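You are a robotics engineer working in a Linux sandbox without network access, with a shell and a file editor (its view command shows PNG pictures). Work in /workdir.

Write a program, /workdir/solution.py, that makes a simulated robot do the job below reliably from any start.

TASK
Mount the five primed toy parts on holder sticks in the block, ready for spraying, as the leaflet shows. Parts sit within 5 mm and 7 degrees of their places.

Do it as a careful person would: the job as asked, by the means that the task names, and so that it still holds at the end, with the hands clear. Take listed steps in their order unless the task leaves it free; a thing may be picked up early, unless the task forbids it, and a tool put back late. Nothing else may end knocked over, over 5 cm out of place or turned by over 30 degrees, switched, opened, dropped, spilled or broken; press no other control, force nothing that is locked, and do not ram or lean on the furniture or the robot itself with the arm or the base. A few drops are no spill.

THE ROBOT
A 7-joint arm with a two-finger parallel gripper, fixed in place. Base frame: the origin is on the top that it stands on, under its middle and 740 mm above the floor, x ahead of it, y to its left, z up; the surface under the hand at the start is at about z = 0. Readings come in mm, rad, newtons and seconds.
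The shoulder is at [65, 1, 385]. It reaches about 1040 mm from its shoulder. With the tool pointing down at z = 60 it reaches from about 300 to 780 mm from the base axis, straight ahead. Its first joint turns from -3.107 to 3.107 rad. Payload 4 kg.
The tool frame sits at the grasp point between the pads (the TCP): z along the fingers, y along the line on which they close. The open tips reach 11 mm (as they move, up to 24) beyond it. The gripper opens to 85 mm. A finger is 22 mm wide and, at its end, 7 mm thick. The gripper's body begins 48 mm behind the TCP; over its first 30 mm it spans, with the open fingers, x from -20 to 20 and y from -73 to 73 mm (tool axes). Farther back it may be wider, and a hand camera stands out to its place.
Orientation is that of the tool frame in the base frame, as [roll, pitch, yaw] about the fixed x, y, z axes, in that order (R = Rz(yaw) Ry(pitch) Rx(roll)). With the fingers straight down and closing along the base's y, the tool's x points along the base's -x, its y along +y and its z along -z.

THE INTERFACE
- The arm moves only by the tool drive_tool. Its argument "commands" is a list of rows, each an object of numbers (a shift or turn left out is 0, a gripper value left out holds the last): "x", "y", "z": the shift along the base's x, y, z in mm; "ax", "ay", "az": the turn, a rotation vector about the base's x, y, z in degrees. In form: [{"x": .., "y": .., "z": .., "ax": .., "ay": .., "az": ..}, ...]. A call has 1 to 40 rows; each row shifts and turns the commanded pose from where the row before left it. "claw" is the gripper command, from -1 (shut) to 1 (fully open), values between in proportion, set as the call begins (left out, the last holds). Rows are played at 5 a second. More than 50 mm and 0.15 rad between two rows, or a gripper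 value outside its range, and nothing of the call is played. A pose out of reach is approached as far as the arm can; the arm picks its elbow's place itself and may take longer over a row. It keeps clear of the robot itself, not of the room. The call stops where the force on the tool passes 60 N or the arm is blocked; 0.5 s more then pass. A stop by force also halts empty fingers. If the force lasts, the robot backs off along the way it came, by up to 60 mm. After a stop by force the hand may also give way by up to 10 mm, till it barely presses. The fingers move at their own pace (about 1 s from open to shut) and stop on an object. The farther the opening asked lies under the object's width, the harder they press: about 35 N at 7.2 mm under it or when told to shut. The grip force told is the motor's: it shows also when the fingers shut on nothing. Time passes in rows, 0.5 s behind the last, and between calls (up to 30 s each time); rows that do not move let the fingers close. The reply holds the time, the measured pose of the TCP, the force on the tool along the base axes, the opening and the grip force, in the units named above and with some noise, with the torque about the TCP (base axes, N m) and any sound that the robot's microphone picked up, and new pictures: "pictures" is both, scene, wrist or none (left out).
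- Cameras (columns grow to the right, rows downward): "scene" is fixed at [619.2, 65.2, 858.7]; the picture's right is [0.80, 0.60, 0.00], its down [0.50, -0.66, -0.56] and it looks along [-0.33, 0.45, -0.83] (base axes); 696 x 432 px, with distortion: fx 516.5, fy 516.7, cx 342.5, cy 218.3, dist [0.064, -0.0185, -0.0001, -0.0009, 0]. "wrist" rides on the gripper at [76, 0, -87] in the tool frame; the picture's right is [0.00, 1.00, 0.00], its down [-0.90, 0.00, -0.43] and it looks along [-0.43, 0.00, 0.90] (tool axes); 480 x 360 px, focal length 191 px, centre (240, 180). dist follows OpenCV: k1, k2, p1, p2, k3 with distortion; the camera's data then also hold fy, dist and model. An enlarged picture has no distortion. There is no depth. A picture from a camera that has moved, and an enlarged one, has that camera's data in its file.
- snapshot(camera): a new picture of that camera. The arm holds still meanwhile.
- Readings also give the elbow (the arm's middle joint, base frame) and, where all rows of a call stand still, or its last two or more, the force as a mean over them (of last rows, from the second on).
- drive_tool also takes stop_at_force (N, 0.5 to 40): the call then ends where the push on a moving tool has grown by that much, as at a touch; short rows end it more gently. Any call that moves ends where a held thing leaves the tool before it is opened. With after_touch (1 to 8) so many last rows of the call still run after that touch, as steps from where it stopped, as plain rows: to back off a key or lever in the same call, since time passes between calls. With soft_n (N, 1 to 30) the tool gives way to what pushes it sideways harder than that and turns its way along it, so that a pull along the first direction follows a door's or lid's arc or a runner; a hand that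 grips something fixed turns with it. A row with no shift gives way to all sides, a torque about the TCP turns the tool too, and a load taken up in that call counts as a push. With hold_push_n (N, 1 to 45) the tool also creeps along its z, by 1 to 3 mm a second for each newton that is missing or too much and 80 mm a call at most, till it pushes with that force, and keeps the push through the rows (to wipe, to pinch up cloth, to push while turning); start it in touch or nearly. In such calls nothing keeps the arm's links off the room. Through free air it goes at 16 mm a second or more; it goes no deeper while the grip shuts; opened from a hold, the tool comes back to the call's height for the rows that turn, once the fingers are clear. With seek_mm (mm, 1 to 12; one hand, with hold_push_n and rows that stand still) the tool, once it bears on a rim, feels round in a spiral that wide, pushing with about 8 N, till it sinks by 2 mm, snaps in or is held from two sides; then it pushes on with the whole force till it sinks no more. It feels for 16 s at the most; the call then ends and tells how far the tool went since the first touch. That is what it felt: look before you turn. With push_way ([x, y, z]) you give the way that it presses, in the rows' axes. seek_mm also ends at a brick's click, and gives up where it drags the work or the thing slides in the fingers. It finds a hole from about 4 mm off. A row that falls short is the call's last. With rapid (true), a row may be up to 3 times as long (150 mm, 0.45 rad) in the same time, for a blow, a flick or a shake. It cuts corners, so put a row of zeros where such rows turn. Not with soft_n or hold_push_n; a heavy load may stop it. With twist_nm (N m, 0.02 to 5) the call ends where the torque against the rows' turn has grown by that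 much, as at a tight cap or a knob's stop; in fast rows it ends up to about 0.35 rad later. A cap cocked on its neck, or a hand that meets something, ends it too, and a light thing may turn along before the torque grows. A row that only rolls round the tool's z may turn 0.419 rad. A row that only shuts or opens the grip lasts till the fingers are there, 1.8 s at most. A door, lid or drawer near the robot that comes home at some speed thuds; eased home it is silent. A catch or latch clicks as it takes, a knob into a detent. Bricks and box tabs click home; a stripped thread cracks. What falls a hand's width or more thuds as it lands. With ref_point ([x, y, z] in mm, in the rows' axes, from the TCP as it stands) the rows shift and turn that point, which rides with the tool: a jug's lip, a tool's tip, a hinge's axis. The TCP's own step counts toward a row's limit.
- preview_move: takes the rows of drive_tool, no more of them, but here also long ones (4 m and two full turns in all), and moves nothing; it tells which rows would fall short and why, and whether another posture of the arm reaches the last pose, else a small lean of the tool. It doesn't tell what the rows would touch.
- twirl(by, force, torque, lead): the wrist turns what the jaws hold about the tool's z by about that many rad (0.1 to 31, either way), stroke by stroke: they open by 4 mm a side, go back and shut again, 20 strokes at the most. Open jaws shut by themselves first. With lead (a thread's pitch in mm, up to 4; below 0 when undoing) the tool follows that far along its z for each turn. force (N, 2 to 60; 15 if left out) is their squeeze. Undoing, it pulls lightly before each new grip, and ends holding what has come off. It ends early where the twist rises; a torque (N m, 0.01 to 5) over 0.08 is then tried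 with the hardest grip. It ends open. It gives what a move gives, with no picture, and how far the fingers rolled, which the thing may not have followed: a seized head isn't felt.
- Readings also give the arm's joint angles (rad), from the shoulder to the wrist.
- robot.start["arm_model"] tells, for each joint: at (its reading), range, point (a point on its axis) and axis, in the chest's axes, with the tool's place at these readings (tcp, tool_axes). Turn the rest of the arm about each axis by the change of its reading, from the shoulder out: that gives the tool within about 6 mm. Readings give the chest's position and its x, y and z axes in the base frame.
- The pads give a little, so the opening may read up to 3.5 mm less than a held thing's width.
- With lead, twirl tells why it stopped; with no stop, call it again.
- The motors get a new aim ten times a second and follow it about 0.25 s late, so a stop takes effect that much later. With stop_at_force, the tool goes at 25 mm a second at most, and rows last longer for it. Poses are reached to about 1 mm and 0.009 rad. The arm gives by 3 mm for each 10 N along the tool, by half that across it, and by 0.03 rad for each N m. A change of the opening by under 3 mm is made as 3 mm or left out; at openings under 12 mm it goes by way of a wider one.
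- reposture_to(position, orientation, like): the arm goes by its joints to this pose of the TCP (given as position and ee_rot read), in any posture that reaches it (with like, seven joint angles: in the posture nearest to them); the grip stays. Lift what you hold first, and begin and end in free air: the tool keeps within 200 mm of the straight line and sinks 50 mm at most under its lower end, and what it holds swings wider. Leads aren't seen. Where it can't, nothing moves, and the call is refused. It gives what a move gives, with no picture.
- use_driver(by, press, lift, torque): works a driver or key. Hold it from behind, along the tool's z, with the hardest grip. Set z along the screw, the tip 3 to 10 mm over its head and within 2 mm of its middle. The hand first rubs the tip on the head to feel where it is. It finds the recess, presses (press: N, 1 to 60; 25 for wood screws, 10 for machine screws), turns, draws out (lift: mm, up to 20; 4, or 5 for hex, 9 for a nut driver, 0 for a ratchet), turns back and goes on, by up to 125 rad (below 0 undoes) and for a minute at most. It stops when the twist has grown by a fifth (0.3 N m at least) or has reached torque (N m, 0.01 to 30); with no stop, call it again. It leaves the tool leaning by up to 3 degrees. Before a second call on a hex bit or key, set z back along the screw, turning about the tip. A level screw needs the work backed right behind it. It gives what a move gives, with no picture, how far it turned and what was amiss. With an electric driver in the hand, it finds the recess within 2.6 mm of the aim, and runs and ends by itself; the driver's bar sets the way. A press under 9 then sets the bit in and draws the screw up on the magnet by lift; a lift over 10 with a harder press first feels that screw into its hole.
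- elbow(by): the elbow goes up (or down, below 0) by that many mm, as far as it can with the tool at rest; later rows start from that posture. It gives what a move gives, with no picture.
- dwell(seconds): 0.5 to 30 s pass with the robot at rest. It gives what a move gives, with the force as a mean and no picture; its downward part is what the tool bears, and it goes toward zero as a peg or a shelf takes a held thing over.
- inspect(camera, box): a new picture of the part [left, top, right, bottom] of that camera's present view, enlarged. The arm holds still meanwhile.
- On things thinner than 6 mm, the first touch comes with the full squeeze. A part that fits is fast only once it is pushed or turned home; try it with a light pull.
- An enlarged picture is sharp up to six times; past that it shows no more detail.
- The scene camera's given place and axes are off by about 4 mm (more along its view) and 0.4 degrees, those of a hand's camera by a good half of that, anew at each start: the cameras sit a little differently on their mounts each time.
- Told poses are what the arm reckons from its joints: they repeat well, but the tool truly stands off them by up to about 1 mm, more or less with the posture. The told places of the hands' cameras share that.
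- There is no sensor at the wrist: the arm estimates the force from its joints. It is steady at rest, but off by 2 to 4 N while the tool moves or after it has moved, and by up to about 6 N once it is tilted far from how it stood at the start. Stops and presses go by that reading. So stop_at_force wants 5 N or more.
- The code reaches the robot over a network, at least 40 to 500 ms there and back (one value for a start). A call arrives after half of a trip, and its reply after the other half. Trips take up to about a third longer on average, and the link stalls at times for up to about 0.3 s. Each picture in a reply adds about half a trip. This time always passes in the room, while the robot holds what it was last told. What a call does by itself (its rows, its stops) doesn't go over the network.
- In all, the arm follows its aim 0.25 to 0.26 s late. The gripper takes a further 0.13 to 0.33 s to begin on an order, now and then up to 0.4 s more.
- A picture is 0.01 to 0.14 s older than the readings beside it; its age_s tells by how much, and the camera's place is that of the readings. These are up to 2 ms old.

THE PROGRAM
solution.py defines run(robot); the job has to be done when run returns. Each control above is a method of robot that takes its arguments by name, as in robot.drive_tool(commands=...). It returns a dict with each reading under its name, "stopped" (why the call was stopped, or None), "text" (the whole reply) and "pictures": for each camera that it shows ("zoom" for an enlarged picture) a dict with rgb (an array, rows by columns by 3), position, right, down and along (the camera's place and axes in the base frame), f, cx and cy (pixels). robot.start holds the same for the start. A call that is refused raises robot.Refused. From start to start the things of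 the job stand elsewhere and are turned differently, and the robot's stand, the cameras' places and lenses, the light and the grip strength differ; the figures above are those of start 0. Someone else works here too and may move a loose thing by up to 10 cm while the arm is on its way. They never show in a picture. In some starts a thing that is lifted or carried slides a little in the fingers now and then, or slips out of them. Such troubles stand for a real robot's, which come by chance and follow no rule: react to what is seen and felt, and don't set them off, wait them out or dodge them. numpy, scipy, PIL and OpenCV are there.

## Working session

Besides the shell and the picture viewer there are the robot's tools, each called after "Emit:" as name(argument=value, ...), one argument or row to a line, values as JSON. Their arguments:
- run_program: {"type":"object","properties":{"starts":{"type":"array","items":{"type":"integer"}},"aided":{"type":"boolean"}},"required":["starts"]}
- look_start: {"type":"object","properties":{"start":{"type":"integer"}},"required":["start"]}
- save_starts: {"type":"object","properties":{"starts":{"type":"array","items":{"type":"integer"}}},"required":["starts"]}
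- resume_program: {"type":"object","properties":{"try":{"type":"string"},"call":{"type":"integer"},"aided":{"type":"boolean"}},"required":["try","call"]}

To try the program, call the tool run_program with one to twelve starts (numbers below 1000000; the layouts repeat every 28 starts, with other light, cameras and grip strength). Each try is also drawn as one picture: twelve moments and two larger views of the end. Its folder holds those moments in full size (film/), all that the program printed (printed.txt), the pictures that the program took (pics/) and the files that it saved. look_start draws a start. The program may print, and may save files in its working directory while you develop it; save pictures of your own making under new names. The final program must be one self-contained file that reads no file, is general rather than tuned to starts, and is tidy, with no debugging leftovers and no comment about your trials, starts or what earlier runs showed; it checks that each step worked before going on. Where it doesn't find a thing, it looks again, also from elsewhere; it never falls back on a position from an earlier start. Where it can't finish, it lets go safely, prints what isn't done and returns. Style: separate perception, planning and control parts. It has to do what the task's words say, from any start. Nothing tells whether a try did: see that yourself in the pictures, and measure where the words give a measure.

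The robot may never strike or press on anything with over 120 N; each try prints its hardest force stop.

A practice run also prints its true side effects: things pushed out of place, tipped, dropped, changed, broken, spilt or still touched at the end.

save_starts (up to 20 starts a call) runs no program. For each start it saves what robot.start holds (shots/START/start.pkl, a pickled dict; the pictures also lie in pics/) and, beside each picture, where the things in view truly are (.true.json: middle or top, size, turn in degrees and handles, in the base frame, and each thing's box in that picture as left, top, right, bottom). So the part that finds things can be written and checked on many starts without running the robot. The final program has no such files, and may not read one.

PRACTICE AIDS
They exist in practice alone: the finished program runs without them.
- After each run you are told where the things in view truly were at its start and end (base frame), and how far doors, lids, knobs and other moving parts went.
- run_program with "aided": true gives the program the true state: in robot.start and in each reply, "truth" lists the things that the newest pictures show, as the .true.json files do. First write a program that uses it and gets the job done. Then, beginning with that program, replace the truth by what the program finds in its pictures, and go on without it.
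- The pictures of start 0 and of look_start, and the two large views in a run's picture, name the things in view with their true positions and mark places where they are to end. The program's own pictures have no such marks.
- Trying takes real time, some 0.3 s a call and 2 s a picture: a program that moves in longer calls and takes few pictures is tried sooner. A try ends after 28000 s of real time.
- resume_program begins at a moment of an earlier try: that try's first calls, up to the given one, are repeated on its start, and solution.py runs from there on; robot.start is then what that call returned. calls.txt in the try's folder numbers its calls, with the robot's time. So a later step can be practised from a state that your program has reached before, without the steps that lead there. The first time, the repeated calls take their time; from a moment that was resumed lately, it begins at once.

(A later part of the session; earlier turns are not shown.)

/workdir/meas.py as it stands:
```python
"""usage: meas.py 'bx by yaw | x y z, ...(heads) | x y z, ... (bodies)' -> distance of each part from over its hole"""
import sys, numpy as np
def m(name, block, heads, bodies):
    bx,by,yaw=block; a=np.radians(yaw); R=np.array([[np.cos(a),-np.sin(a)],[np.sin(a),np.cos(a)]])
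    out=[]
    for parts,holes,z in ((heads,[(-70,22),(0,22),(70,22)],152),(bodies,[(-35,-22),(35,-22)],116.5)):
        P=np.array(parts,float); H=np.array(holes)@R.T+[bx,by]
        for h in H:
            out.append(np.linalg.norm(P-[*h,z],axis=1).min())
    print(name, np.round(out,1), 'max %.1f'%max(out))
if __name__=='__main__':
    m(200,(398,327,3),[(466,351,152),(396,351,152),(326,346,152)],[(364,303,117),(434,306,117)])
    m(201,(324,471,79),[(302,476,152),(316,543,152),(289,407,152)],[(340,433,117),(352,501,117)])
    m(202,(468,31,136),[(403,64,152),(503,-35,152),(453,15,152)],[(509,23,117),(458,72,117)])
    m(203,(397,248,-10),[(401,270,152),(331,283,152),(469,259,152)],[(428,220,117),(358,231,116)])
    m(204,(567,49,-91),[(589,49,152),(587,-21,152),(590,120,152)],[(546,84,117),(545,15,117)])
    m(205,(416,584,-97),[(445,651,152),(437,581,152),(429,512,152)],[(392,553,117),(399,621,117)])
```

View /workdir/runs/058_start236/film.png

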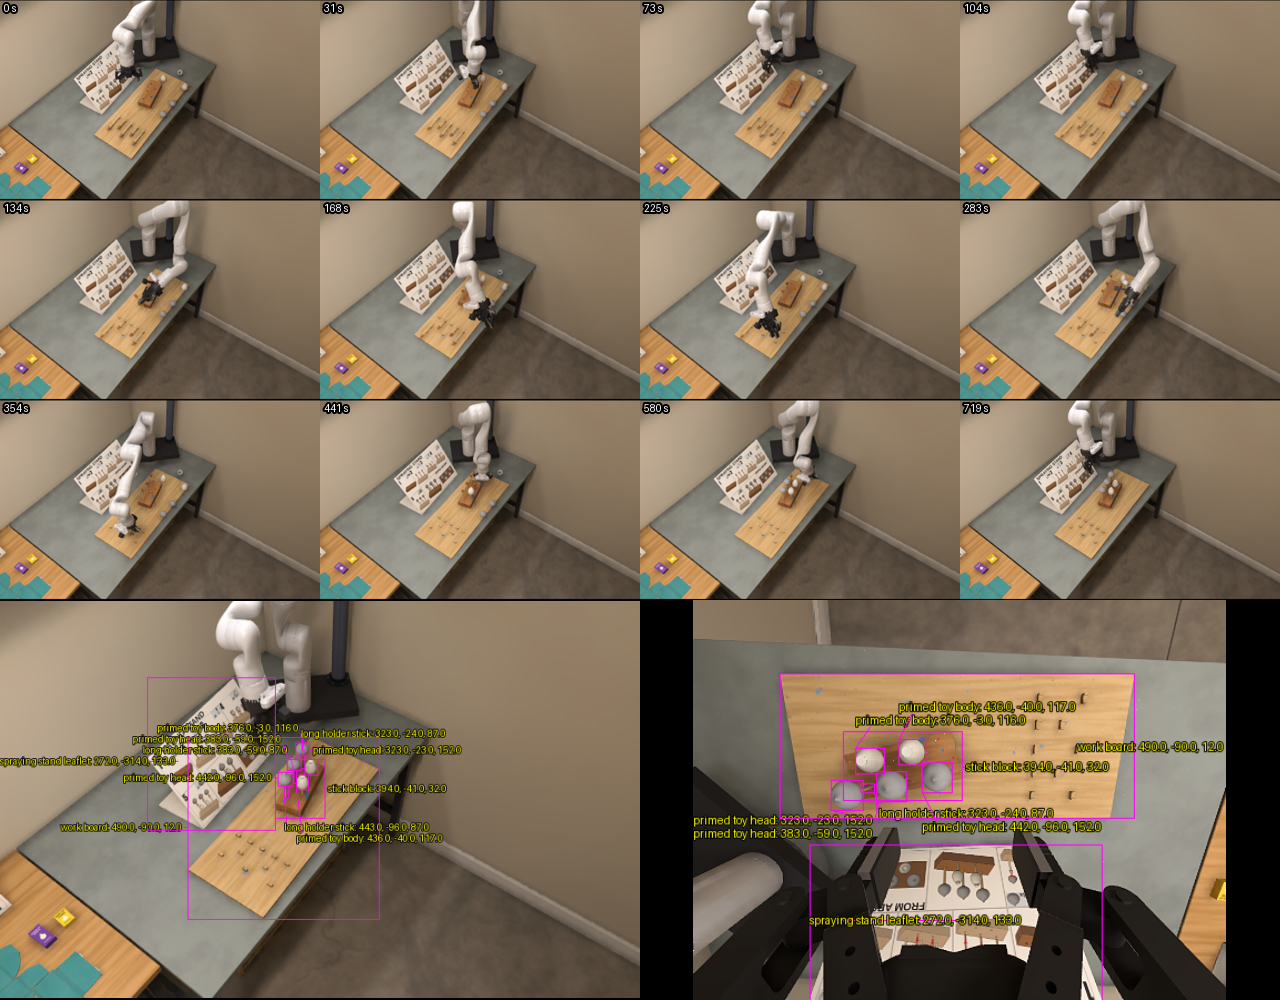

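Emit:
run_program(
  starts=[242,243,244,245,246,247],
)

```text
start 242: the program ran to its end; ended at 566 s after 441 calls; force stops 0; side effects: none; picture: runs/059_start242/film.png
truly, at the start (base frame, mm): stick block middle [503.0, 369.0, 32.0], turned -102.0 degrees; long holder stick middle [540.0, 103.0, 25.0], turned 180.0 degrees; long holder stick middle [444.0, 103.0, 25.0], turned 180.0 degrees; long holder stick middle [348.0, 103.0, 25.0], turned 180.0 degrees; short holder stick middle [492.0, 122.0, 25.0], turned 180.0 degrees; short holder stick middle [396.0, 122.0, 25.0], turned 180.0 degrees; primed toy head middle [310.0, 374.0, 34.0], turned -121.0 degrees; primed toy head middle [446.0, 571.0, 34.0], turned -68.0 degrees; primed toy head middle [519.0, 533.0, 34.0], turned 104.0 degrees; primed toy body middle [349.0, 562.0, 37.0], turned -153.0 degrees; primed toy body middle [393.0, 420.0, 37.0], turned 119.0 degrees; work board middle [440.0, 313.0, 12.0], turned 90.0 degrees
truly, at the end (base frame, mm): stick block middle [503.0, 368.0, 32.0], turned -101.0 degrees; long holder stick middle [511.0, 296.0, 87.0], turned -65.0 degrees; long holder stick middle [538.0, 433.0, 87.0], turned -145.0 degrees; long holder stick middle [524.0, 365.0, 87.0], turned -154.0 degrees; short holder stick middle [488.0, 407.0, 68.0], turned -154.0 degrees; short holder stick middle [474.0, 339.0, 68.0], turned -155.0 degrees; primed toy head middle [537.0, 433.0, 152.0], turned -112.0 degrees; primed toy head middle [523.0, 365.0, 152.0], turned 162.0 degrees; primed toy head middle [511.0, 296.0, 152.0], turned 144.0 degrees; primed toy body middle [487.0, 408.0, 117.0], turned -133.0 degrees; primed toy body middle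 [474.0, 339.0, 117.0], turned -150.0 degrees; work board middle [440.0, 313.0, 12.0], turned 90.0 degrees
Trouble: a head isn't where it was
All five parts are mounted.

start 243: the program ran to its end; ended at 591 s after 423 calls; force stops 0; side effects: none; picture: runs/059_start243/film.png
truly, at the start (base frame, mm): stick block middle [558.0, 139.0, 32.0], turned 47.0 degrees; long holder stick middle [424.0, -132.0, 25.0], turned 135.0 degrees; long holder stick middle [356.0, -64.0, 25.0], turned 135.0 degrees; long holder stick middle [288.0, 3.0, 25.0], turned 135.0 degrees; short holder stick middle [404.0, -85.0, 25.0], turned 135.0 degrees; short holder stick middle [336.0, -17.0, 25.0], turned 135.0 degrees; primed toy head middle [568.0, -17.0, 34.0], turned -62.0 degrees; primed toy head middle [597.0, 345.0, 34.0], turned 29.0 degrees; primed toy head middle [791.0, 222.0, 34.0], turned -141.0 degrees; primed toy body middle [451.0, 220.0, 37.0], turned 180.0 degrees; primed toy body middle [391.0, 142.0, 37.0], turned 9.0 degrees
truly, at the end (base frame, mm): stick block middle [558.0, 139.0, 32.0], turned 47.0 degrees; long holder stick middle [589.0, 205.0, 87.0], turned -75.0 degrees; long holder stick middle [542.0, 155.0, 87.0], turned 176.0 degrees; long holder stick middle [494.0, 103.0, 87.0], turned -172.0 degrees; short holder stick middle [598.0, 150.0, 68.0], turned -75.0 degrees; short holder stick middle [551.0, 99.0, 68.0], turned -57.0 degrees; primed toy head middle [589.0, 205.0, 152.0], turned -81.0 degrees; primed toy head middle [494.0, 103.0, 152.0], turned -111.0 degrees; primed toy head middle [541.0, 155.0, 152.0], turned -132.0 degrees; primed toy body middle [551.0, 98.0, 117.0], turned 109.0 degrees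; primed toy body middle [598.0, 150.0, 117.0], turned 30.0 degrees; work board middle [501.0, 88.0, 12.0], turned 45.0 degrees; spraying stand leaflet middle [338.0, 342.0, 133.0], turned 46.0 degrees
All five parts are mounted.

start 244: the program ran to its end; ended at 653 s after 444 calls; force stops 0; side effects: none; picture: runs/059_start244/film.png
truly, at the start (base frame, mm): stick block middle [316.0, 430.0, 32.0], turned 35.0 degrees; long holder stick middle [386.0, 256.0, 25.0], turned 179.0 degrees; long holder stick middle [290.0, 257.0, 25.0], turned 179.0 degrees; long holder stick middle [194.0, 258.0, 25.0], turned 179.0 degrees; short holder stick middle [338.0, 275.0, 25.0], turned 179.0 degrees; short holder stick middle [242.0, 277.0, 25.0], turned 179.0 degrees; primed toy head middle [413.0, 796.0, 34.0], turned -12.0 degrees; primed toy head middle [289.0, 766.0, 34.0], turned 20.0 degrees; primed toy head middle [182.0, 627.0, 34.0], turned 127.0 degrees; primed toy body middle [167.0, 496.0, 37.0], turned 94.0 degrees; primed toy body middle [147.0, 362.0, 37.0], turned 171.0 degrees; spraying stand leaflet middle [-5.0, 450.0, 133.0], turned 92.0 degrees
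truly, at the end (base frame, mm): stick block middle [316.0, 429.0, 32.0], turned 35.0 degrees; long holder stick middle [360.0, 488.0, 87.0], turned -134.0 degrees; long holder stick middle [304.0, 447.0, 87.0], turned -128.0 degrees; long holder stick middle [246.0, 407.0, 87.0], turned -34.0 degrees; short holder stick middle [358.0, 432.0, 68.0], turned -39.0 degrees; short holder stick middle [301.0, 391.0, 68.0], turned -41.0 degrees; primed toy head middle [246.0, 407.0, 152.0], turned -73.0 degrees; primed toy head middle [303.0, 448.0, 152.0], turned -30.0 degrees; primed toy head middle [359.0, 488.0, 152.0], turned 36.0 degrees; primed toy body middle [301.0, 391.0, 117.0], turned 23.0 degrees; primed toy body middle [358.0, 431.0, 117.0], turned 121.0 degrees; work board middle [289.0, 467.0, 12.0], turned 89.0 degrees; spraying stand leaflet middle [-5.0, 450.0, 133.0], turned 92.0 degrees
All five parts are mounted.

start 245: the program ran to its end; ended at 592 s after 418 calls; force stops 0; side effects: none; picture: runs/059_start245/film.png
truly, at the start (base frame, mm): stick block middle [249.0, 301.0, 32.0], turned -8.0 degrees; long holder stick middle [393.0, 159.0, 25.0], turned -180.0 degrees; long holder stick middle [297.0, 159.0, 25.0], turned -180.0 degrees; long holder stick middle [201.0, 158.0, 25.0], turned -180.0 degrees; short holder stick middle [345.0, 178.0, 25.0], turned -180.0 degrees; short holder stick middle [249.0, 177.0, 25.0], turned -180.0 degrees; primed toy head middle [380.0, 481.0, 34.0], turned -10.0 degrees; primed toy head middle [337.0, 679.0, 34.0], turned -103.0 degrees; primed toy head middle [238.0, 649.0, 34.0], turned 131.0 degrees; primed toy body middle [159.0, 442.0, 37.0], turned -88.0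 degrees; primed toy body middle [416.0, 328.0, 37.0], turned 108.0 degrees; work board middle [292.0, 369.0, 12.0], turned 90.0 degrees
truly, at the end (base frame, mm): stick block middle [249.0, 302.0, 32.0], turned -8.0 degrees; long holder stick middle [321.0, 314.0, 87.0], turned -65.0 degrees; long holder stick middle [252.0, 324.0, 87.0], turned 97.0 degrees; long holder stick middle [182.0, 333.0, 87.0], turned 124.0 degrees; short holder stick middle [280.0, 275.0, 68.0], turned -54.0 degrees; short holder stick middle [211.0, 285.0, 68.0], turned -26.0 degrees; primed toy head middle [321.0, 314.0, 152.0], turned -21.0 degrees; primed toy head middle [182.0, 333.0, 152.0], turned -173.0 degrees; primed toy head middle [253.0, 325.0, 152.0], turned 111.0 degrees; primed toy body middle [280.0, 275.0, 117.0], turned -47.0 degrees; primed toy body middle [211.0, 285.0, 117.0], turned 128.0 degrees; work board middle [292.0, 369.0, 12.0], turned 90.0 degrees
truly, parts that move: teal mailer right inner wall turns from 90 (shut) to 0 (open) degrees: 0 at the start, 0 to 0 on the way, 0 at the end; teal mailer right wall top turns from 90 (shut) to 0 (open) degrees: 0 at the start, 0 to 0 on the way, 0 at the end
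All five parts are mounted.

start 246: the program ran to its end; ended at 751 s after 416 calls; force stops 0; side effects: none; picture: runs/059_start246/film.png
truly, at the start (base frame, mm): stick block middle [383.0, 328.0, 32.0], turned 173.0 degrees; long holder stick middle [485.0, 178.0, 25.0], turned 177.0 degrees; long holder stick middle [389.0, 182.0, 25.0], turned 177.0 degrees; long holder stick middle [293.0, 187.0, 25.0], turned 177.0 degrees; short holder stick middle [438.0, 199.0, 25.0], turned 177.0 degrees; short holder stick middle [342.0, 204.0, 25.0], turned 177.0 degrees; primed toy head middle [332.0, 430.0, 34.0], turned 45.0 degrees; primed toy head middle [468.0, 462.0, 34.0], turned -45.0 degrees; primed toy head middle [360.0, 640.0, 34.0], turned 132.0 degrees; primed toy body middle [276.0, 624.0, 37.0], turned -120.0 degrees; primed toy body middle [481.0, 724.0, 37.0], turned -10.0 degrees; work board middle [395.0, 392.0, 12.0], turned 87.0 degrees
truly, at the end (base frame, mm): stick block middle [383.0, 328.0, 32.0], turned 173.0 degrees; long holder stick middle [379.0, 307.0, 87.0], turned -167.0 degrees; long holder stick middle [449.0, 297.0, 87.0], turned -166.0 degrees; long holder stick middle [310.0, 315.0, 87.0], turned -165.0 degrees; short holder stick middle [420.0, 345.0, 68.0], turned 134.0 degrees; short holder stick middle [351.0, 354.0, 68.0], turned 145.0 degrees; primed toy head middle [449.0, 298.0, 152.0], turned 25.0 degrees; primed toy head middle [378.0, 309.0, 152.0], turned -125.0 degrees; primed toy head middle [310.0, 315.0, 152.0], turned 122.0 degrees; primed toy body middle [420.0, 345.0, 117.0], turned -140.0 degrees; primed toy body middle [351.0, 355.0, 116.0], turned -140.0 degrees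; work board middle [395.0, 392.0, 12.0], turned 87.0 degrees; spraying stand leaflet middle [86.0, 519.0, 133.0], turned 83.0 degrees
All five parts are mounted.

start 247: the program ran to its end; ended at 656 s after 425 calls; force stops 0; side effects: none; picture: runs/059_start247/film.png
truly, at the start (base frame, mm): stick block middle [590.0, 76.0, 32.0], turned 43.0 degrees; long holder stick middle [525.0, -162.0, 25.0], turned 133.0 degrees; long holder stick middle [460.0, -92.0, 25.0], turned 133.0 degrees; long holder stick middle [394.0, -22.0, 25.0], turned 133.0 degrees; short holder stick middle [507.0, -114.0, 25.0], turned 133.0 degrees; short holder stick middle [441.0, -44.0, 25.0], turned 133.0 degrees; primed toy head middle [597.0, -38.0, 34.0], turned 75.0 degrees; primed toy head middle [772.0, 157.0, 34.0], turned 42.0 degrees; primed toy head middle [603.0, 219.0, 34.0], turned 35.0 degrees; primed toy body middle [676.0, -13.0, 37.0], turned -32.0 degrees; primed toy body middle [754.0, 45.0, 37.0], turned -72.0 degrees; spraying stand leaflet middle [484.0, 333.0, 133.0], turned 41.0 degrees; work board middle [610.0, 54.0, 12.0], turned 43.0 degrees
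truly, at the end (base frame, mm): stick block middle [590.0, 76.0, 32.0], turned 43.0 degrees; long holder stick middle [626.0, 140.0, 87.0], turned -165.0 degrees; long holder stick middle [575.0, 92.0, 87.0], turned -176.0 degrees; long holder stick middle [524.0, 45.0, 87.0], turned 154.0 degrees; short holder stick middle [630.0, 84.0, 68.0], turned -62.0 degrees; short holder stick middle [579.0, 36.0, 68.0], turned -62.0 degrees; primed toy head middle [626.0, 140.0, 152.0], turned 65.0 degrees; primed toy head middle [575.0, 93.0, 152.0], turned -147.0 degrees; primed toy head middle [523.0, 46.0, 152.0], turned -6.0 degrees; primed toy body middle [579.0, 35.0, 116.0], turned 7.0 degrees; primed toy body middle [630.0, 83.0, 116.0], turned -42.0 degrees; work board middle [610.0, 54.0, 12.0], turned 43.0 degrees; spraying stand leaflet middle [484.0, 333.0, 133.0], turned 41.0 degrees
All five parts are mounted.
```

```bash
cd /workdir; python3 - <<'E'
from meas import m
m(242,(503,368,-101),[(537,433,152),(523,365,152),(511,296,152)],[(487,408,117),(474,339,117)])
m(243,(558,139,47),[(589,205,152),(494,103,152),(541,155,152)],[(551,98,117),(598,150,117)])
m(244,(316,429,35),[(246,407,152),(303,448,152),(359,488,152)],[(301,391,117),(358,431,117)])
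m(245,(249,302,-8),[(321,314,152),(182,333,152),(253,325,152)],[(280,275,117),(211,285,117)])
m(246,(383,328,173),[(449,298,152),(378,309,152),(310,315,152)],[(420,345,117),(351,355,116)])
m(247,(590,76,43),[(626,140,152),(575,93,152),(523,46,152)],[(579,35,116),(630,83,116)])
E
md5sum solution.py; grep -n "open(\|pickle\|truth\|import " solution.py; sed -n 1,30p solution.py
ls runs/058_start238 runs/058_start240 | head -20
grep -n -i "thud\|sound\|click" runs/05[89]_*/calls.txt | head
```

```text
242 [1.1 2.  0.9 1.9 1.5] max 2.0
243 [0.3 1.3 0.7 1.  0.6] max 1.3
244 [0.1 1.1 1.9 1.2 0.9] max 1.9
245 [0.9 1.5 0.4 0.6 0.9] max 1.5
246 [0.9 3.7 0.9 0.9 1. ] max 3.7
247 [1.8 0.9 0.3 1.2 1.1] max 1.8
35041cf6af6b50e22300bb689d736136  solution.py
6:from collections import Counter
7:from copy import copy
8:from dataclasses import dataclass, field
9:from functools import lru_cache
10:from itertools import accumulate, product
12:import cv2
13:import numpy as np
14:from scipy.sparse.csgraph import dijkstra
15:from scipy.spatial import KDTree
16:from scipy.spatial.transform import Rotation
"""Mounts five primed toy parts on holder sticks in the block, in the leaflet's order.

The parts of this file: geometry (what the things look like), perception (where they are), planning (how the arm
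gets there), control (moving it) and the job itself. Lengths are in mm, poses are 4 x 4 matrices in the base frame.
"""
from collections import Counter
from copy import copy
from dataclasses import dataclass, field
from functools import lru_cache
from itertools import accumulate, product

import cv2
import numpy as np
from scipy.sparse.csgraph import dijkstra
from scipy.spatial import KDTree
from scipy.spatial.transform import Rotation

# ======================================================================================================================
# Geometry
# ======================================================================================================================

UP = np.array([0.0, 0.0, 1.0])


def first(items):
    return next(iter(items), None)


def unit(v):
    return v / np.maximum(np.linalg.norm(v, axis=-1, keepdims=True), 1e-9)
runs/058_start238:
calls.txt
film
film.png
pics
printed.txt
solution.py

runs/058_start240:
calls.txt
film
film.png
pics
printed.txt
solution.py
```

View /workdir/runs/058_start240/film.png

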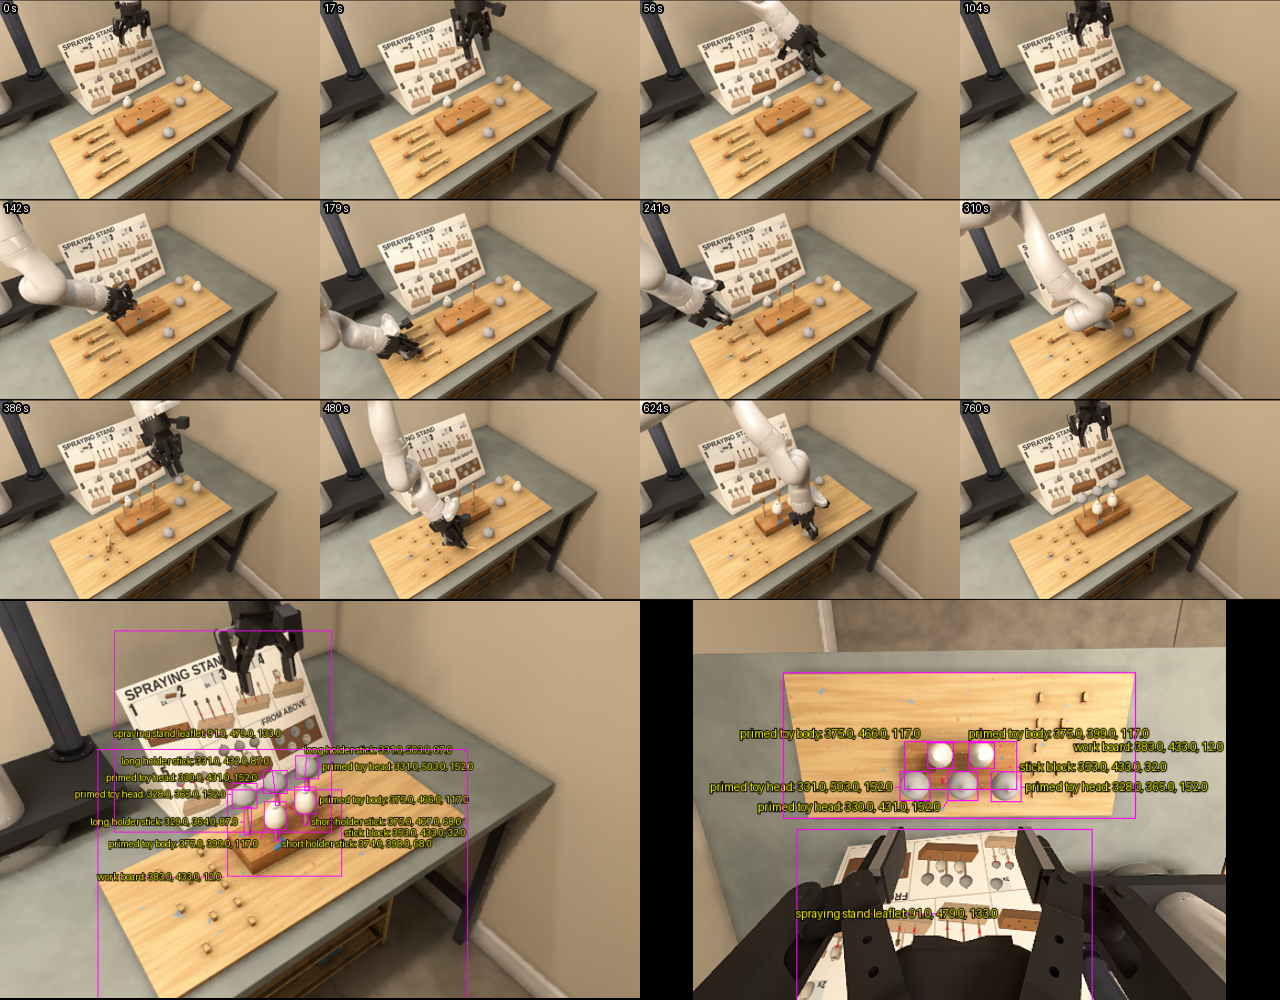

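View /workdir/runs/059_start242/film.png

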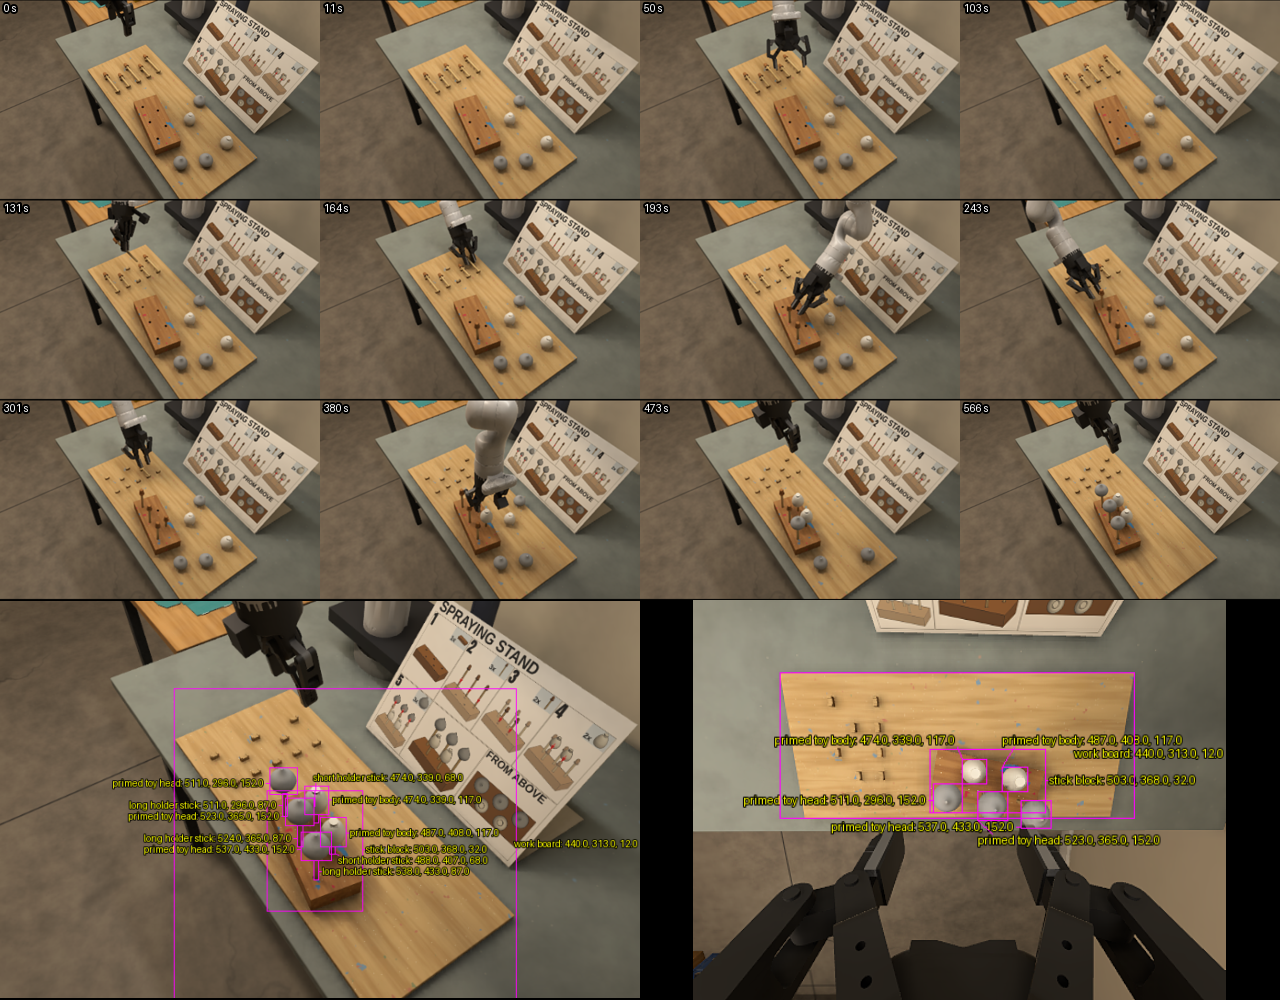

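Emit:
run_program(
  starts=[248,249,250,251,252,253,254,255],
)

```text
start 248: the program ran to its end; ended at 1186 s after 761 calls; force stops 0; side effects: batch toy3 on the floor; picture: runs/060_start248/film.png
truly, at the start (base frame, mm): stick block middle [304.0, 493.0, 32.0], turned 74.0 degrees; long holder stick middle [487.0, 302.0, 25.0], turned 180.0 degrees; long holder stick middle [391.0, 302.0, 25.0], turned 180.0 degrees; long holder stick middle [295.0, 302.0, 25.0], turned 180.0 degrees; short holder stick middle [439.0, 321.0, 25.0], turned 180.0 degrees; short holder stick middle [343.0, 321.0, 25.0], turned 180.0 degrees; primed toy head middle [442.0, 601.0, 34.0], turned 130.0 degrees; primed toy head middle [300.0, 660.0, 34.0], turned -11.0 degrees; primed toy head middle [246.0, 748.0, 34.0], turned -3.0 degrees; primed toy body middle [525.0, 620.0, 37.0], turned -180.0 degrees; primed toy body middle [479.0, 496.0, 37.0], turned 17.0 degrees
truly, at the end (base frame, mm): stick block middle [304.0, 493.0, 32.0], turned 75.0 degrees; long holder stick middle [282.0, 498.0, 87.0], turned -115.0 degrees; long holder stick middle [301.0, 566.0, 87.0], turned -114.0 degrees; long holder stick middle [264.0, 431.0, 87.0], turned -55.0 degrees; short holder stick middle [316.0, 454.0, 68.0], turned -33.0 degrees; short holder stick middle [335.0, 521.0, 68.0], turned -46.0 degrees; primed toy head middle [300.0, 567.0, 152.0], turned 120.0 degrees; primed toy head middle [361.0, 667.0, 34.0], turned 121.0 degrees; primed toy head middle [280.0, 497.0, 152.0], turned 7.0 degrees; primed toy body middle [938.0, 427.0, -722.0], turned 106.0 degrees; primed toy body middle [335.0, 520.0, 117.0], turned 67.0 degrees; work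 board middle [387.0, 512.0, 12.0], turned 90.0 degrees; spraying stand leaflet middle [67.0, 560.0, 133.0], turned 78.0 degrees
truly, parts that move: teal mailer right inner wall turns from 90 (shut) to 0 (open) degrees: 0 at the start, 0 to 0 on the way, 0 at the end
Trouble: the body has left the fingers
Trouble: a body isn't where it was
Trouble: the body isn't where it was
Trouble: a body isn't where it was
Trouble: the body isn't where it was
Trouble: the body isn't where it was
Trouble: the body isn't where it was
Trouble: the body isn't where it was
Trouble: the body isn't where it was
Trouble: the body isn't where it was
Trouble: the body isn't where it was
Trouble: the body isn't where it was
Trouble: the body isn't where it was
Trouble: the body isn't where it was
Trouble: the body isn't where it was
Trouble: the head has left the fingers
Not mounted: 1 x body, 1 x head

start 249: the program ran to its end; ended at 619 s after 430 calls; force stops 0; side effects: none; picture: runs/060_start249/film.png
truly, at the start (base frame, mm): stick block middle [297.0, 517.0, 32.0], turned -107.0 degrees; long holder stick middle [482.0, 293.0, 25.0], turned 179.0 degrees; long holder stick middle [386.0, 294.0, 25.0], turned 179.0 degrees; long holder stick middle [290.0, 296.0, 25.0], turned 179.0 degrees; short holder stick middle [434.0, 313.0, 25.0], turned 179.0 degrees; short holder stick middle [338.0, 314.0, 25.0], turned 179.0 degrees; primed toy head middle [259.0, 721.0, 34.0], turned 177.0 degrees; primed toy head middle [474.0, 605.0, 34.0], turned 135.0 degrees; primed toy head middle [423.0, 503.0, 34.0], turned 128.0 degrees; primed toy body middle [371.0, 834.0, 37.0], turned -120.0 degrees; primed toy body middle [480.0, 421.0, 37.0],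 turned -133.0 degrees; work board middle [385.0, 505.0, 12.0], turned 89.0 degrees; spraying stand leaflet middle [72.0, 452.0, 133.0], turned 89.0 degrees
truly, at the end (base frame, mm): stick block middle [297.0, 517.0, 32.0], turned -107.0 degrees; long holder stick middle [318.0, 511.0, 87.0], turned -64.0 degrees; long holder stick middle [339.0, 578.0, 87.0], turned -124.0 degrees; long holder stick middle [298.0, 444.0, 87.0], turned -65.0 degrees; short holder stick middle [286.0, 557.0, 68.0], turned -122.0 degrees; primed toy head middle [298.0, 443.0, 152.0], turned 167.0 degrees; primed toy head middle [318.0, 510.0, 152.0], turned 145.0 degrees; primed toy head middle [338.0, 578.0, 152.0], turned 127.0 degrees; primed toy body middle [265.0, 490.0, 117.0], turned 180.0 degrees; primed toy body middle [285.0, 557.0, 116.0], turned -173.0 degrees; work board middle [385.0, 505.0, 12.0], turned 89.0 degrees; spraying stand leaflet middle [72.0, 452.0, 133.0], turned 89.0 degrees
All five parts are mounted.

start 250: the program ran to its end; ended at 777 s after 545 calls; force stops 0; side effects: none; picture: runs/060_start250/film.png
truly, at the start (base frame, mm): stick block middle [310.0, 289.0, 32.0], turned 87.0 degrees; long holder stick middle [428.0, 72.0, 25.0], turned 177.0 degrees; long holder stick middle [332.0, 78.0, 25.0], turned 177.0 degrees; long holder stick middle [236.0, 83.0, 25.0], turned 177.0 degrees; short holder stick middle [381.0, 94.0, 25.0], turned 177.0 degrees; short holder stick middle [285.0, 100.0, 25.0], turned 177.0 degrees; primed toy head middle [318.0, 598.0, 34.0], turned 102.0 degrees; primed toy head middle [463.0, 681.0, 17.0], turned -61.0 degrees; primed toy head middle [390.0, 436.0, 34.0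], turned -77.0 degrees; primed toy body middle [412.0, 258.0, 37.0], turned 15.0 degrees; primed toy body middle [458.0, 526.0, 37.0], turned -120.0 degrees; spraying stand leaflet middle [23.0, 466.0, 133.0], turned 84.0 degrees; work board middle [340.0, 288.0, 12.0], turned 87.0 degrees
truly, at the end (base frame, mm): stick block middle [310.0, 289.0, 32.0], turned 87.0 degrees; long holder stick middle [292.0, 361.0, 87.0], turned 135.0 degrees; long holder stick middle [288.0, 290.0, 87.0], turned -15.0 degrees; long holder stick middle [284.0, 221.0, 87.0], turned -5.0 degrees; short holder stick middle [334.0, 323.0, 68.0], turned 55.0 degrees; short holder stick middle [330.0, 253.0, 68.0], turned -15.0 degrees; primed toy head middle [289.0, 290.0, 152.0], turned -17.0 degrees; primed toy head middle [284.0, 220.0, 152.0], turned -74.0 degrees; primed toy head middle [293.0, 360.0, 152.0], turned -87.0 degrees; primed toy body middle [334.0, 324.0, 117.0], turned -5.0 degrees; primed toy body middle [330.0, 252.0, 117.0], turned 1.0 degrees; work board middle [340.0, 288.0, 12.0], turned 87.0 degrees; spraying stand leaflet middle [23.0, 466.0, 133.0], turned 84.0 degrees
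Trouble: the long stick has left the fingers
Trouble: a head isn't where it was
Trouble: the head has left the fingers
Trouble: the head has left the fingers
All five parts are mounted.

start 251: the program ran to its end; ended at 632 s after 494 calls; force stops 0; side effects: none; picture: runs/060_start251/film.png
truly, at the start (base frame, mm): stick block middle [594.0, -10.0, 32.0], turned 145.0 degrees; long holder stick middle [524.0, -168.0, 25.0], turned 135.0 degrees; long holder stick middle [457.0, -99.0, 25.0], turned 135.0 degrees; long holder stick middle [389.0, -31.0, 25.0], turned 135.0 degrees; short holder stick middle [504.0, -120.0, 25.0], turned 135.0 degrees; short holder stick middle [437.0, -52.0, 25.0], turned 135.0 degrees; primed toy head middle [913.0, 292.0, 17.0], turned 16.0 degrees; primed toy head middle [707.0, 264.0, 34.0], turned -28.0 degrees; primed toy head middle [727.0, 183.0, 34.0], turned 159.0 degrees; primed toy body middle [717.0, 43.0, 37.0], turned 109.0 degrees; primed toy body middle [585.0, 209.0, 37.0], turned -2.0 degrees; work board middle [603.0, 51.0, 12.0], turned 45.0 degrees; spraying stand leaflet middle [338.0, 235.0, 133.0], turned 42.0 degrees
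truly, at the end (base frame, mm): stick block middle [594.0, -10.0, 32.0], turned 145.0 degrees; long holder stick middle [639.0, -68.0, 87.0], turned 155.0 degrees; long holder stick middle [581.0, -28.0, 87.0], turned 157.0 degrees; long holder stick middle [524.0, 12.0, 87.0], turned 155.0 degrees; short holder stick middle [578.0, 28.0, 68.0], turned 113.0 degrees; primed toy head middle [524.0, 12.0, 152.0], turned -133.0 degrees; primed toy head middle [639.0, -68.0, 152.0], turned -59.0 degrees; primed toy head middle [581.0, -28.0, 152.0], turned 132.0 degrees; primed toy body middle [578.0, 28.0, 117.0], turned -141.0 degrees; primed toy body middle [636.0, -12.0, 117.0], turned -12.0 degrees; work board middle [603.0, 51.0, 12.0], turned 45.0 degrees; spraying stand leaflet middle [338.0, 235.0, 133.0], turned 42.0 degrees
All five parts are mounted.

start 252: the program ran to its end; ended at 696 s after 470 calls; force stops 0; side effects: none; picture: runs/060_start252/film.png
truly, at the start (base frame, mm): stick block middle [275.0, 505.0, 32.0], turned -90.0 degrees; long holder stick middle [387.0, 252.0, 25.0], turned -180.0 degrees; long holder stick middle [291.0, 252.0, 25.0], turned -180.0 degrees; long holder stick middle [195.0, 252.0, 25.0], turned -180.0 degrees; short holder stick middle [339.0, 271.0, 25.0], turned -180.0 degrees; short holder stick middle [243.0, 271.0, 25.0], turned -180.0 degrees; primed toy head middle [417.0, 368.0, 34.0], turned 37.0 degrees; primed toy head middle [200.0, 697.0, 34.0], turned -168.0 degrees; primed toy head middle [152.0, 553.0, 34.0], turned -158.0 degrees; primed toy body middle [380.0, 582.0, 37.0], turned 163.0 degrees; primed toy body middle [375.0, 479.0, 37.0], turned -21.0 degrees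; work board middle [287.0, 462.0, 12.0], turned 90.0 degrees
truly, at the end (base frame, mm): stick block middle [275.0, 505.0, 32.0], turned -90.0 degrees; long holder stick middle [296.0, 575.0, 87.0], turned -125.0 degrees; long holder stick middle [297.0, 505.0, 87.0], turned -121.0 degrees; long holder stick middle [297.0, 435.0, 87.0], turned -95.0 degrees; short holder stick middle [253.0, 540.0, 68.0], turned -83.0 degrees; short holder stick middle [253.0, 470.0, 68.0], turned -133.0 degrees; primed toy head middle [296.0, 576.0, 152.0], turned -28.0 degrees; primed toy head middle [296.0, 435.0, 152.0], turned -168.0 degrees; primed toy head middle [296.0, 505.0, 152.0], turned -178.0 degrees; primed toy body middle [254.0, 470.0, 117.0], turned -97.0 degrees; primed toy body middle [253.0, 540.0, 117.0], turned -60.0 degrees; work board middle [287.0, 462.0, 12.0], turned 90.0 degrees
Trouble: the short stick has left the fingers
Trouble: a head isn't where it was
All five parts are mounted.

start 253: the program ran to its end; ended at 719 s after 437 calls; force stops 0; side effects: none; picture: runs/060_start253/film.png
truly, at the start (base frame, mm): stick block middle [390.0, 411.0, 32.0], turned -103.0 degrees; long holder stick middle [534.0, 199.0, 25.0], turned -180.0 degrees; long holder stick middle [438.0, 199.0, 25.0], turned -180.0 degrees; long holder stick middle [342.0, 198.0, 25.0], turned -180.0 degrees; short holder stick middle [486.0, 218.0, 25.0], turned -180.0 degrees; short holder stick middle [390.0, 218.0, 25.0], turned -180.0 degrees; primed toy head middle [438.0, 574.0, 34.0], turned -31.0 degrees; primed toy head middle [568.0, 744.0, 34.0], turned -122.0 degrees; primed toy head middle [525.0, 445.0, 34.0], turned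 -73.0 degrees; primed toy body middle [395.0, 674.0, 37.0], turned -139.0 degrees; primed toy body middle [518.0, 538.0, 37.0], turned 78.0 degrees; work board middle [433.0, 409.0, 12.0], turned 90.0 degrees; spraying stand leaflet middle [163.0, 581.0, 133.0], turned 88.0 degrees
truly, at the end (base frame, mm): stick block middle [390.0, 411.0, 32.0], turned -103.0 degrees; long holder stick middle [395.0, 338.0, 87.0], turned -154.0 degrees; long holder stick middle [411.0, 406.0, 87.0], turned -135.0 degrees; long holder stick middle [427.0, 474.0, 87.0], turned -144.0 degrees; short holder stick middle [376.0, 450.0, 68.0], turned -133.0 degrees; primed toy head middle [411.0, 406.0, 152.0], turned 0.0 degrees; primed toy head middle [395.0, 338.0, 152.0], turned -102.0 degrees; primed toy head middle [426.0, 474.0, 152.0], turned -53.0 degrees; primed toy body middle [376.0, 450.0, 116.0], turned 161.0 degrees; primed toy body middle [360.0, 382.0, 117.0], turned 88.0 degrees; work board middle [433.0, 409.0, 12.0], turned 90.0 degrees; spraying stand leaflet middle [163.0, 581.0, 133.0], turned 88.0 degrees
All five parts are mounted.

start 254: the program ran to its end; ended at 732 s after 429 calls; force stops 0; side effects: none; picture: runs/060_start254/film.png
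truly, at the start (base frame, mm): stick block middle [409.0, 469.0, 32.0], turned 87.0 degrees; long holder stick middle [529.0, 253.0, 25.0], turned 177.0 degrees; long holder stick middle [434.0, 257.0, 25.0], turned 177.0 degrees; long holder stick middle [338.0, 262.0, 25.0], turned 177.0 degrees; short holder stick middle [482.0, 274.0, 25.0], turned 177.0 degrees; short holder stick middle [386.0, 279.0, 25.0], turned 177.0 degrees; primed toy head middle [520.0, 516.0, 34.0], turned -37.0 degrees; primed toy head middle [567.0, 758.0, 34.0], turned -154.0 degrees; primed toy head middle [308.0, 542.0, 34.0], turned -98.0 degrees; primed toy body middle [418.0, 791.0, 37.0], turned 1.0 degrees; primed toy body middle [307.0, 454.0, 37.0], turned 13.0 degrees; spraying stand leaflet middle [157.0, 591.0, 133.0], turned 92.0 degrees; work board middle [439.0, 467.0, 12.0], turned 87.0 degrees
truly, at the end (base frame, mm): stick block middle [409.0, 469.0, 32.0], turned 87.0 degrees; long holder stick middle [387.0, 470.0, 87.0], turned -124.0 degrees; long holder stick middle [389.0, 540.0, 87.0], turned -124.0 degrees; long holder stick middle [384.0, 400.0, 87.0], turned -85.0 degrees; short holder stick middle [433.0, 503.0, 68.0], turned -44.0 degrees; short holder stick middle [429.0, 433.0, 68.0], turned -39.0 degrees; primed toy head middle [388.0, 539.0, 152.0], turned -157.0 degrees; primed toy head middle [383.0, 398.0, 152.0], turned -173.0 degrees; primed toy head middle [387.0, 470.0, 152.0], turned -148.0 degrees; primed toy body middle [429.0, 433.0, 117.0], turned 51.0 degrees; primed toy body middle [433.0, 502.0, 116.0], turned 33.0 degrees; work board middle [439.0, 467.0, 12.0], turned 87.0 degrees; spraying stand leaflet middle [157.0,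 591.0, 133.0], turned 92.0 degrees
All five parts are mounted.

start 255: the program ran to its end; ended at 665 s after 443 calls; force stops 0; side effects: none; picture: runs/060_start255/film.png
truly, at the start (base frame, mm): stick block middle [504.0, -43.0, 32.0], turned 94.0 degrees; long holder stick middle [767.0, -78.0, 25.0], turned -135.0 degrees; long holder stick middle [699.0, -146.0, 25.0], turned -135.0 degrees; long holder stick middle [632.0, -214.0, 25.0], turned -135.0 degrees; short holder stick middle [720.0, -99.0, 25.0], turned -135.0 degrees; short holder stick middle [652.0, -167.0, 25.0], turned -135.0 degrees; primed toy head middle [515.0, 234.0, 34.0], turned 168.0 degrees; primed toy head middle [368.0, 291.0, 34.0], turned -31.0 degrees; primed toy head middle [617.0, 98.0, 34.0], turned 159.0 degrees; primed toy body middle [301.0, 181.0, 37.0], turned -20.0 degrees; primed toy body middle [377.0, 398.0, 17.0], turned -114.0 degrees; spraying stand leaflet middle [353.0, -240.0, 133.0], turned 141.0 degrees; work board middle [548.0, 0.0, 12.0], turned 135.0 degrees
truly, at the end (base frame, mm): stick block middle [504.0, -43.0, 32.0], turned 93.0 degrees; long holder stick middle [479.0, 26.0, 87.0], turned 131.0 degrees; long holder stick middle [483.0, -43.0, 87.0], turned 135.0 degrees; long holder stick middle [486.0, -114.0, 87.0], turned 145.0 degrees; short holder stick middle [524.0, -6.0, 68.0], turned 83.0 degrees; short holder stick middle [529.0, -76.0, 68.0], turned 76.0 degrees; primed toy head middle [479.0, 27.0, 152.0], turned 0.0 degrees; primed toy head middle [483.0, -42.0, 152.0], turned -41.0 degrees; primed toy head middle [486.0, -113.0, 152.0], turned 148.0 degrees; primed toy body middle [529.0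, -76.0, 117.0], turned -60.0 degrees; primed toy body middle [525.0, -7.0, 117.0], turned -112.0 degrees; work board middle [548.0, 0.0, 12.0], turned 135.0 degrees; spraying stand leaflet middle [353.0, -240.0, 133.0], turned 141.0 degrees
Trouble: the head has left the fingers
All five parts are mounted.
```

View /workdir/runs/060_start248/film.png

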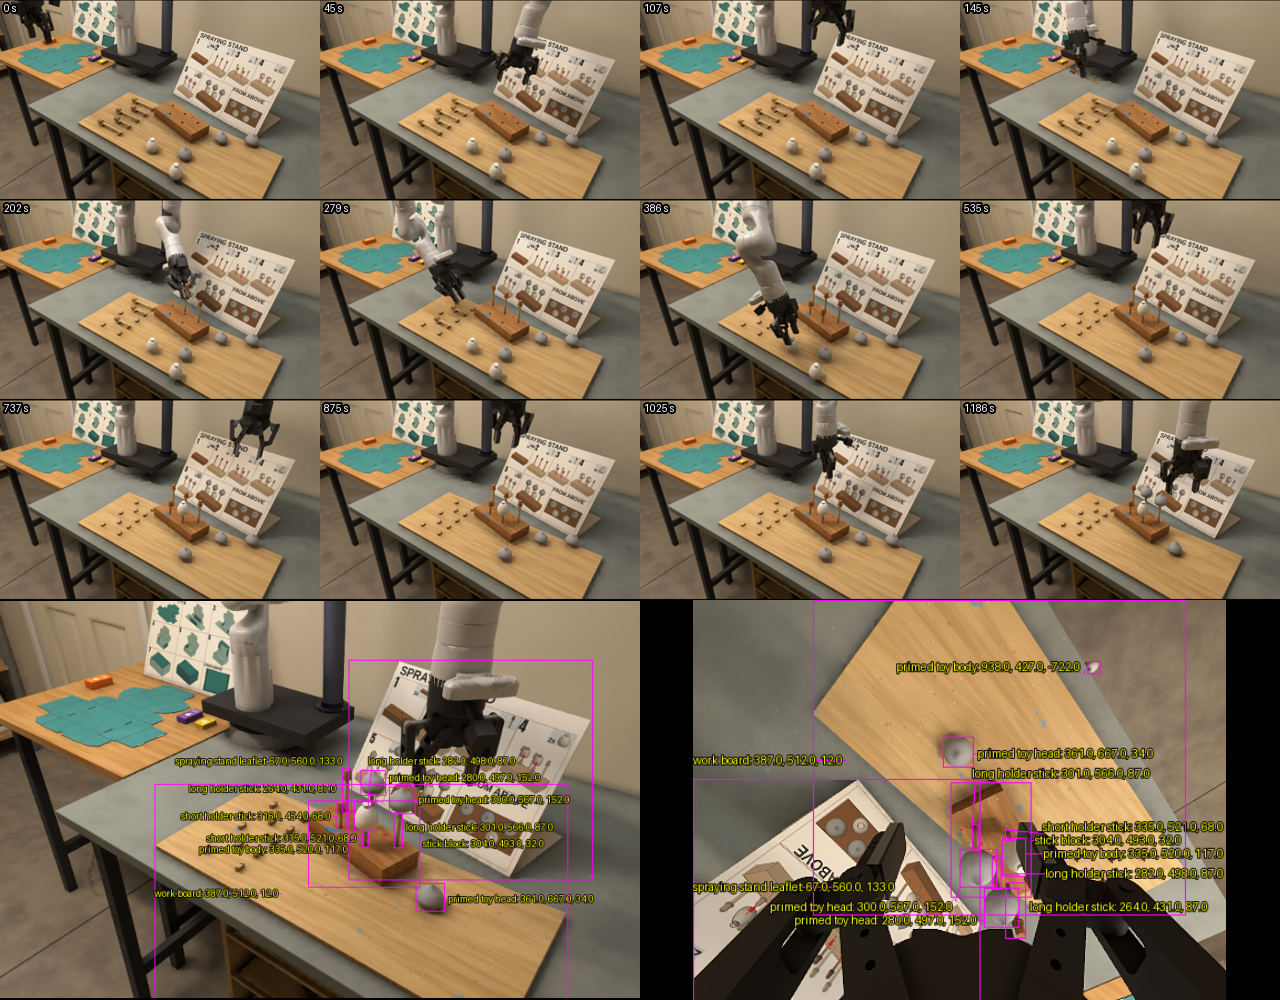

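```bash
cd /workdir && sed -n 1,3p runs/060_start248/calls.txt | cut -c1-250; grep -n -i "left\|claw" runs/060_start248/calls.txt | cut -c1-200 | head -40; cat pm.py
```

```text
1 1.2 s drive_tool
2 1.3 s snapshot
3 7.7 s reposture_to
"""pm.py RUN name lo hi [cols] [w] : montage of the program's pictures lo..hi"""
import sys,glob,os,cv2,numpy as np
run,name,lo,hi=sys.argv[1],sys.argv[2],int(sys.argv[3]),int(sys.argv[4]); cols=int(sys.argv[5]) if len(sys.argv)>5 else 6; w=int(sys.argv[6]) if len(sys.argv)>6 else 300
pics=sorted((int(os.path.basename(p).split('_')[0]),p) for p in glob.glob(f'/workdir/runs/{run}/pics/*.png'))
ims=[]
for n,p in pics:
    if lo<=n<=hi:
        im=cv2.resize(cv2.imread(p),(w,int(w*.7)),interpolation=cv2.INTER_AREA); cv2.putText(im,str(n),(3,16),0,.6,(255,255,0),2); ims.append(im)
while len(ims)%cols: ims.append(ims[0]*0)
cv2.imwrite(f'/workdir/my/{name}.png',np.vstack([np.hstack(ims[i:i+cols]) for i in range(0,len(ims),cols)]))
```

```bash
cd /workdir && awk '$2>380 && $2<480' runs/060_start248/calls.txt | tr '\n' ';' | cut -c1-3000; echo; ls runs/060_start248/pics | grep png | sed -n 150,215p | tr '\n' ' '
```

```text
234 382.9 s reposture_to;235 383.9 s reposture_to;236 384.0 s snapshot;237 384.1 s inspect;238 384.4 s inspect;239 384.5 s inspect;240 385.9 s drive_tool;241 388.3 s drive_tool;242 389.3 s drive_tool;243 390.3 s drive_tool;244 391.3 s drive_tool;245 393.2 s drive_tool;246 394.6 s drive_tool;247 396.4 s drive_tool;248 396.5 s inspect;249 396.7 s inspect;250 401.0 s reposture_to;251 402.5 s reposture_to;252 402.6 s snapshot;253 402.7 s inspect;254 403.0 s inspect;255 403.1 s inspect;256 406.0 s drive_tool;257 406.1 s inspect;258 406.3 s inspect;259 409.0 s drive_tool;260 410.0 s drive_tool;261 411.1 s drive_tool;262 413.1 s drive_tool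;263 414.3 s drive_tool;264 414.4 s inspect;265 414.5 s inspect;266 417.6 s drive_tool;267 419.2 s drive_tool;268 419.3 s inspect;269 419.5 s inspect;270 421.0 s drive_tool;271 423.1 s reposture_to;272 425.3 s reposture_to;273 425.4 s snapshot;274 425.6 s inspect;275 425.8 s inspect;276 426.0 s inspect;277 427.2 s drive_tool;278 429.6 s drive_tool;279 430.6 s drive_tool;280 431.6 s drive_tool;281 432.6 s drive_tool;282 434.5 s drive_tool;283 435.9 s drive_tool;284 437.3 s drive_tool;285 439.1 s drive_tool;286 440.7 s drive_tool;287 441.5 s drive_tool;288 446.6 s reposture_to;289 451.3 s reposture_to;290 451.4 s inspect;291 451.6 s inspect;292 451.8 s inspect;293 451.9 s inspect;294 452.1 s inspect;295 452.3 s inspect;296 452.6 s inspect;297 452.7 s inspect;298 455.0 s inspect;299 463.1 s inspect;300 467.4 s inspect;301 473.2 s drive_tool;302 478.5 s reposture_to;303 478.6 s snapshot;304 478.8 s inspect;305 479.7 s drive_tool;

351_zoom.png 352_zoom.png 357_wrist.png 358_zoom.png 359_zoom.png 360_zoom.png 364_zoom.png 365_zoom.png 366_zoom.png 367_zoom.png 368_zoom.png 369_zoom.png 370_zoom.png 371_zoom.png 372_zoom.png 373_zoom.png 374_zoom.png 375_zoom.png 379_wrist.png 380_zoom.png 383_zoom.png 384_zoom.png 385_zoom.png 386_zoom.png 387_zoom.png 388_zoom.png 389_zoom.png 390_zoom.png 391_zoom.png 392_zoom.png 393_zoom.png 397_wrist.png 398_zoom.png 399_zoom.png 400_zoom.png 403_zoom.png 404_zoom.png 405_zoom.png 406_zoom.png 407_zoom.png 408_zoom.png 409_zoom.png 410_zoom.png 411_zoom.png 412_zoom.png 413_zoom.png 414_zoom.png 416_zoom.png 417_zoom.png 418_zoom.png 419_zoom.png 420_zoom.png 421_zoom.png 422_zoom.png 423_zoom.png 424_zoom.png 426_zoom.png 427_zoom.png 428_zoom.png 429_zoom.png 432_wrist.png 433_zoom.png 434_zoom.png 435_zoom.png 440_zoom.png 441_zoom.png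 
```

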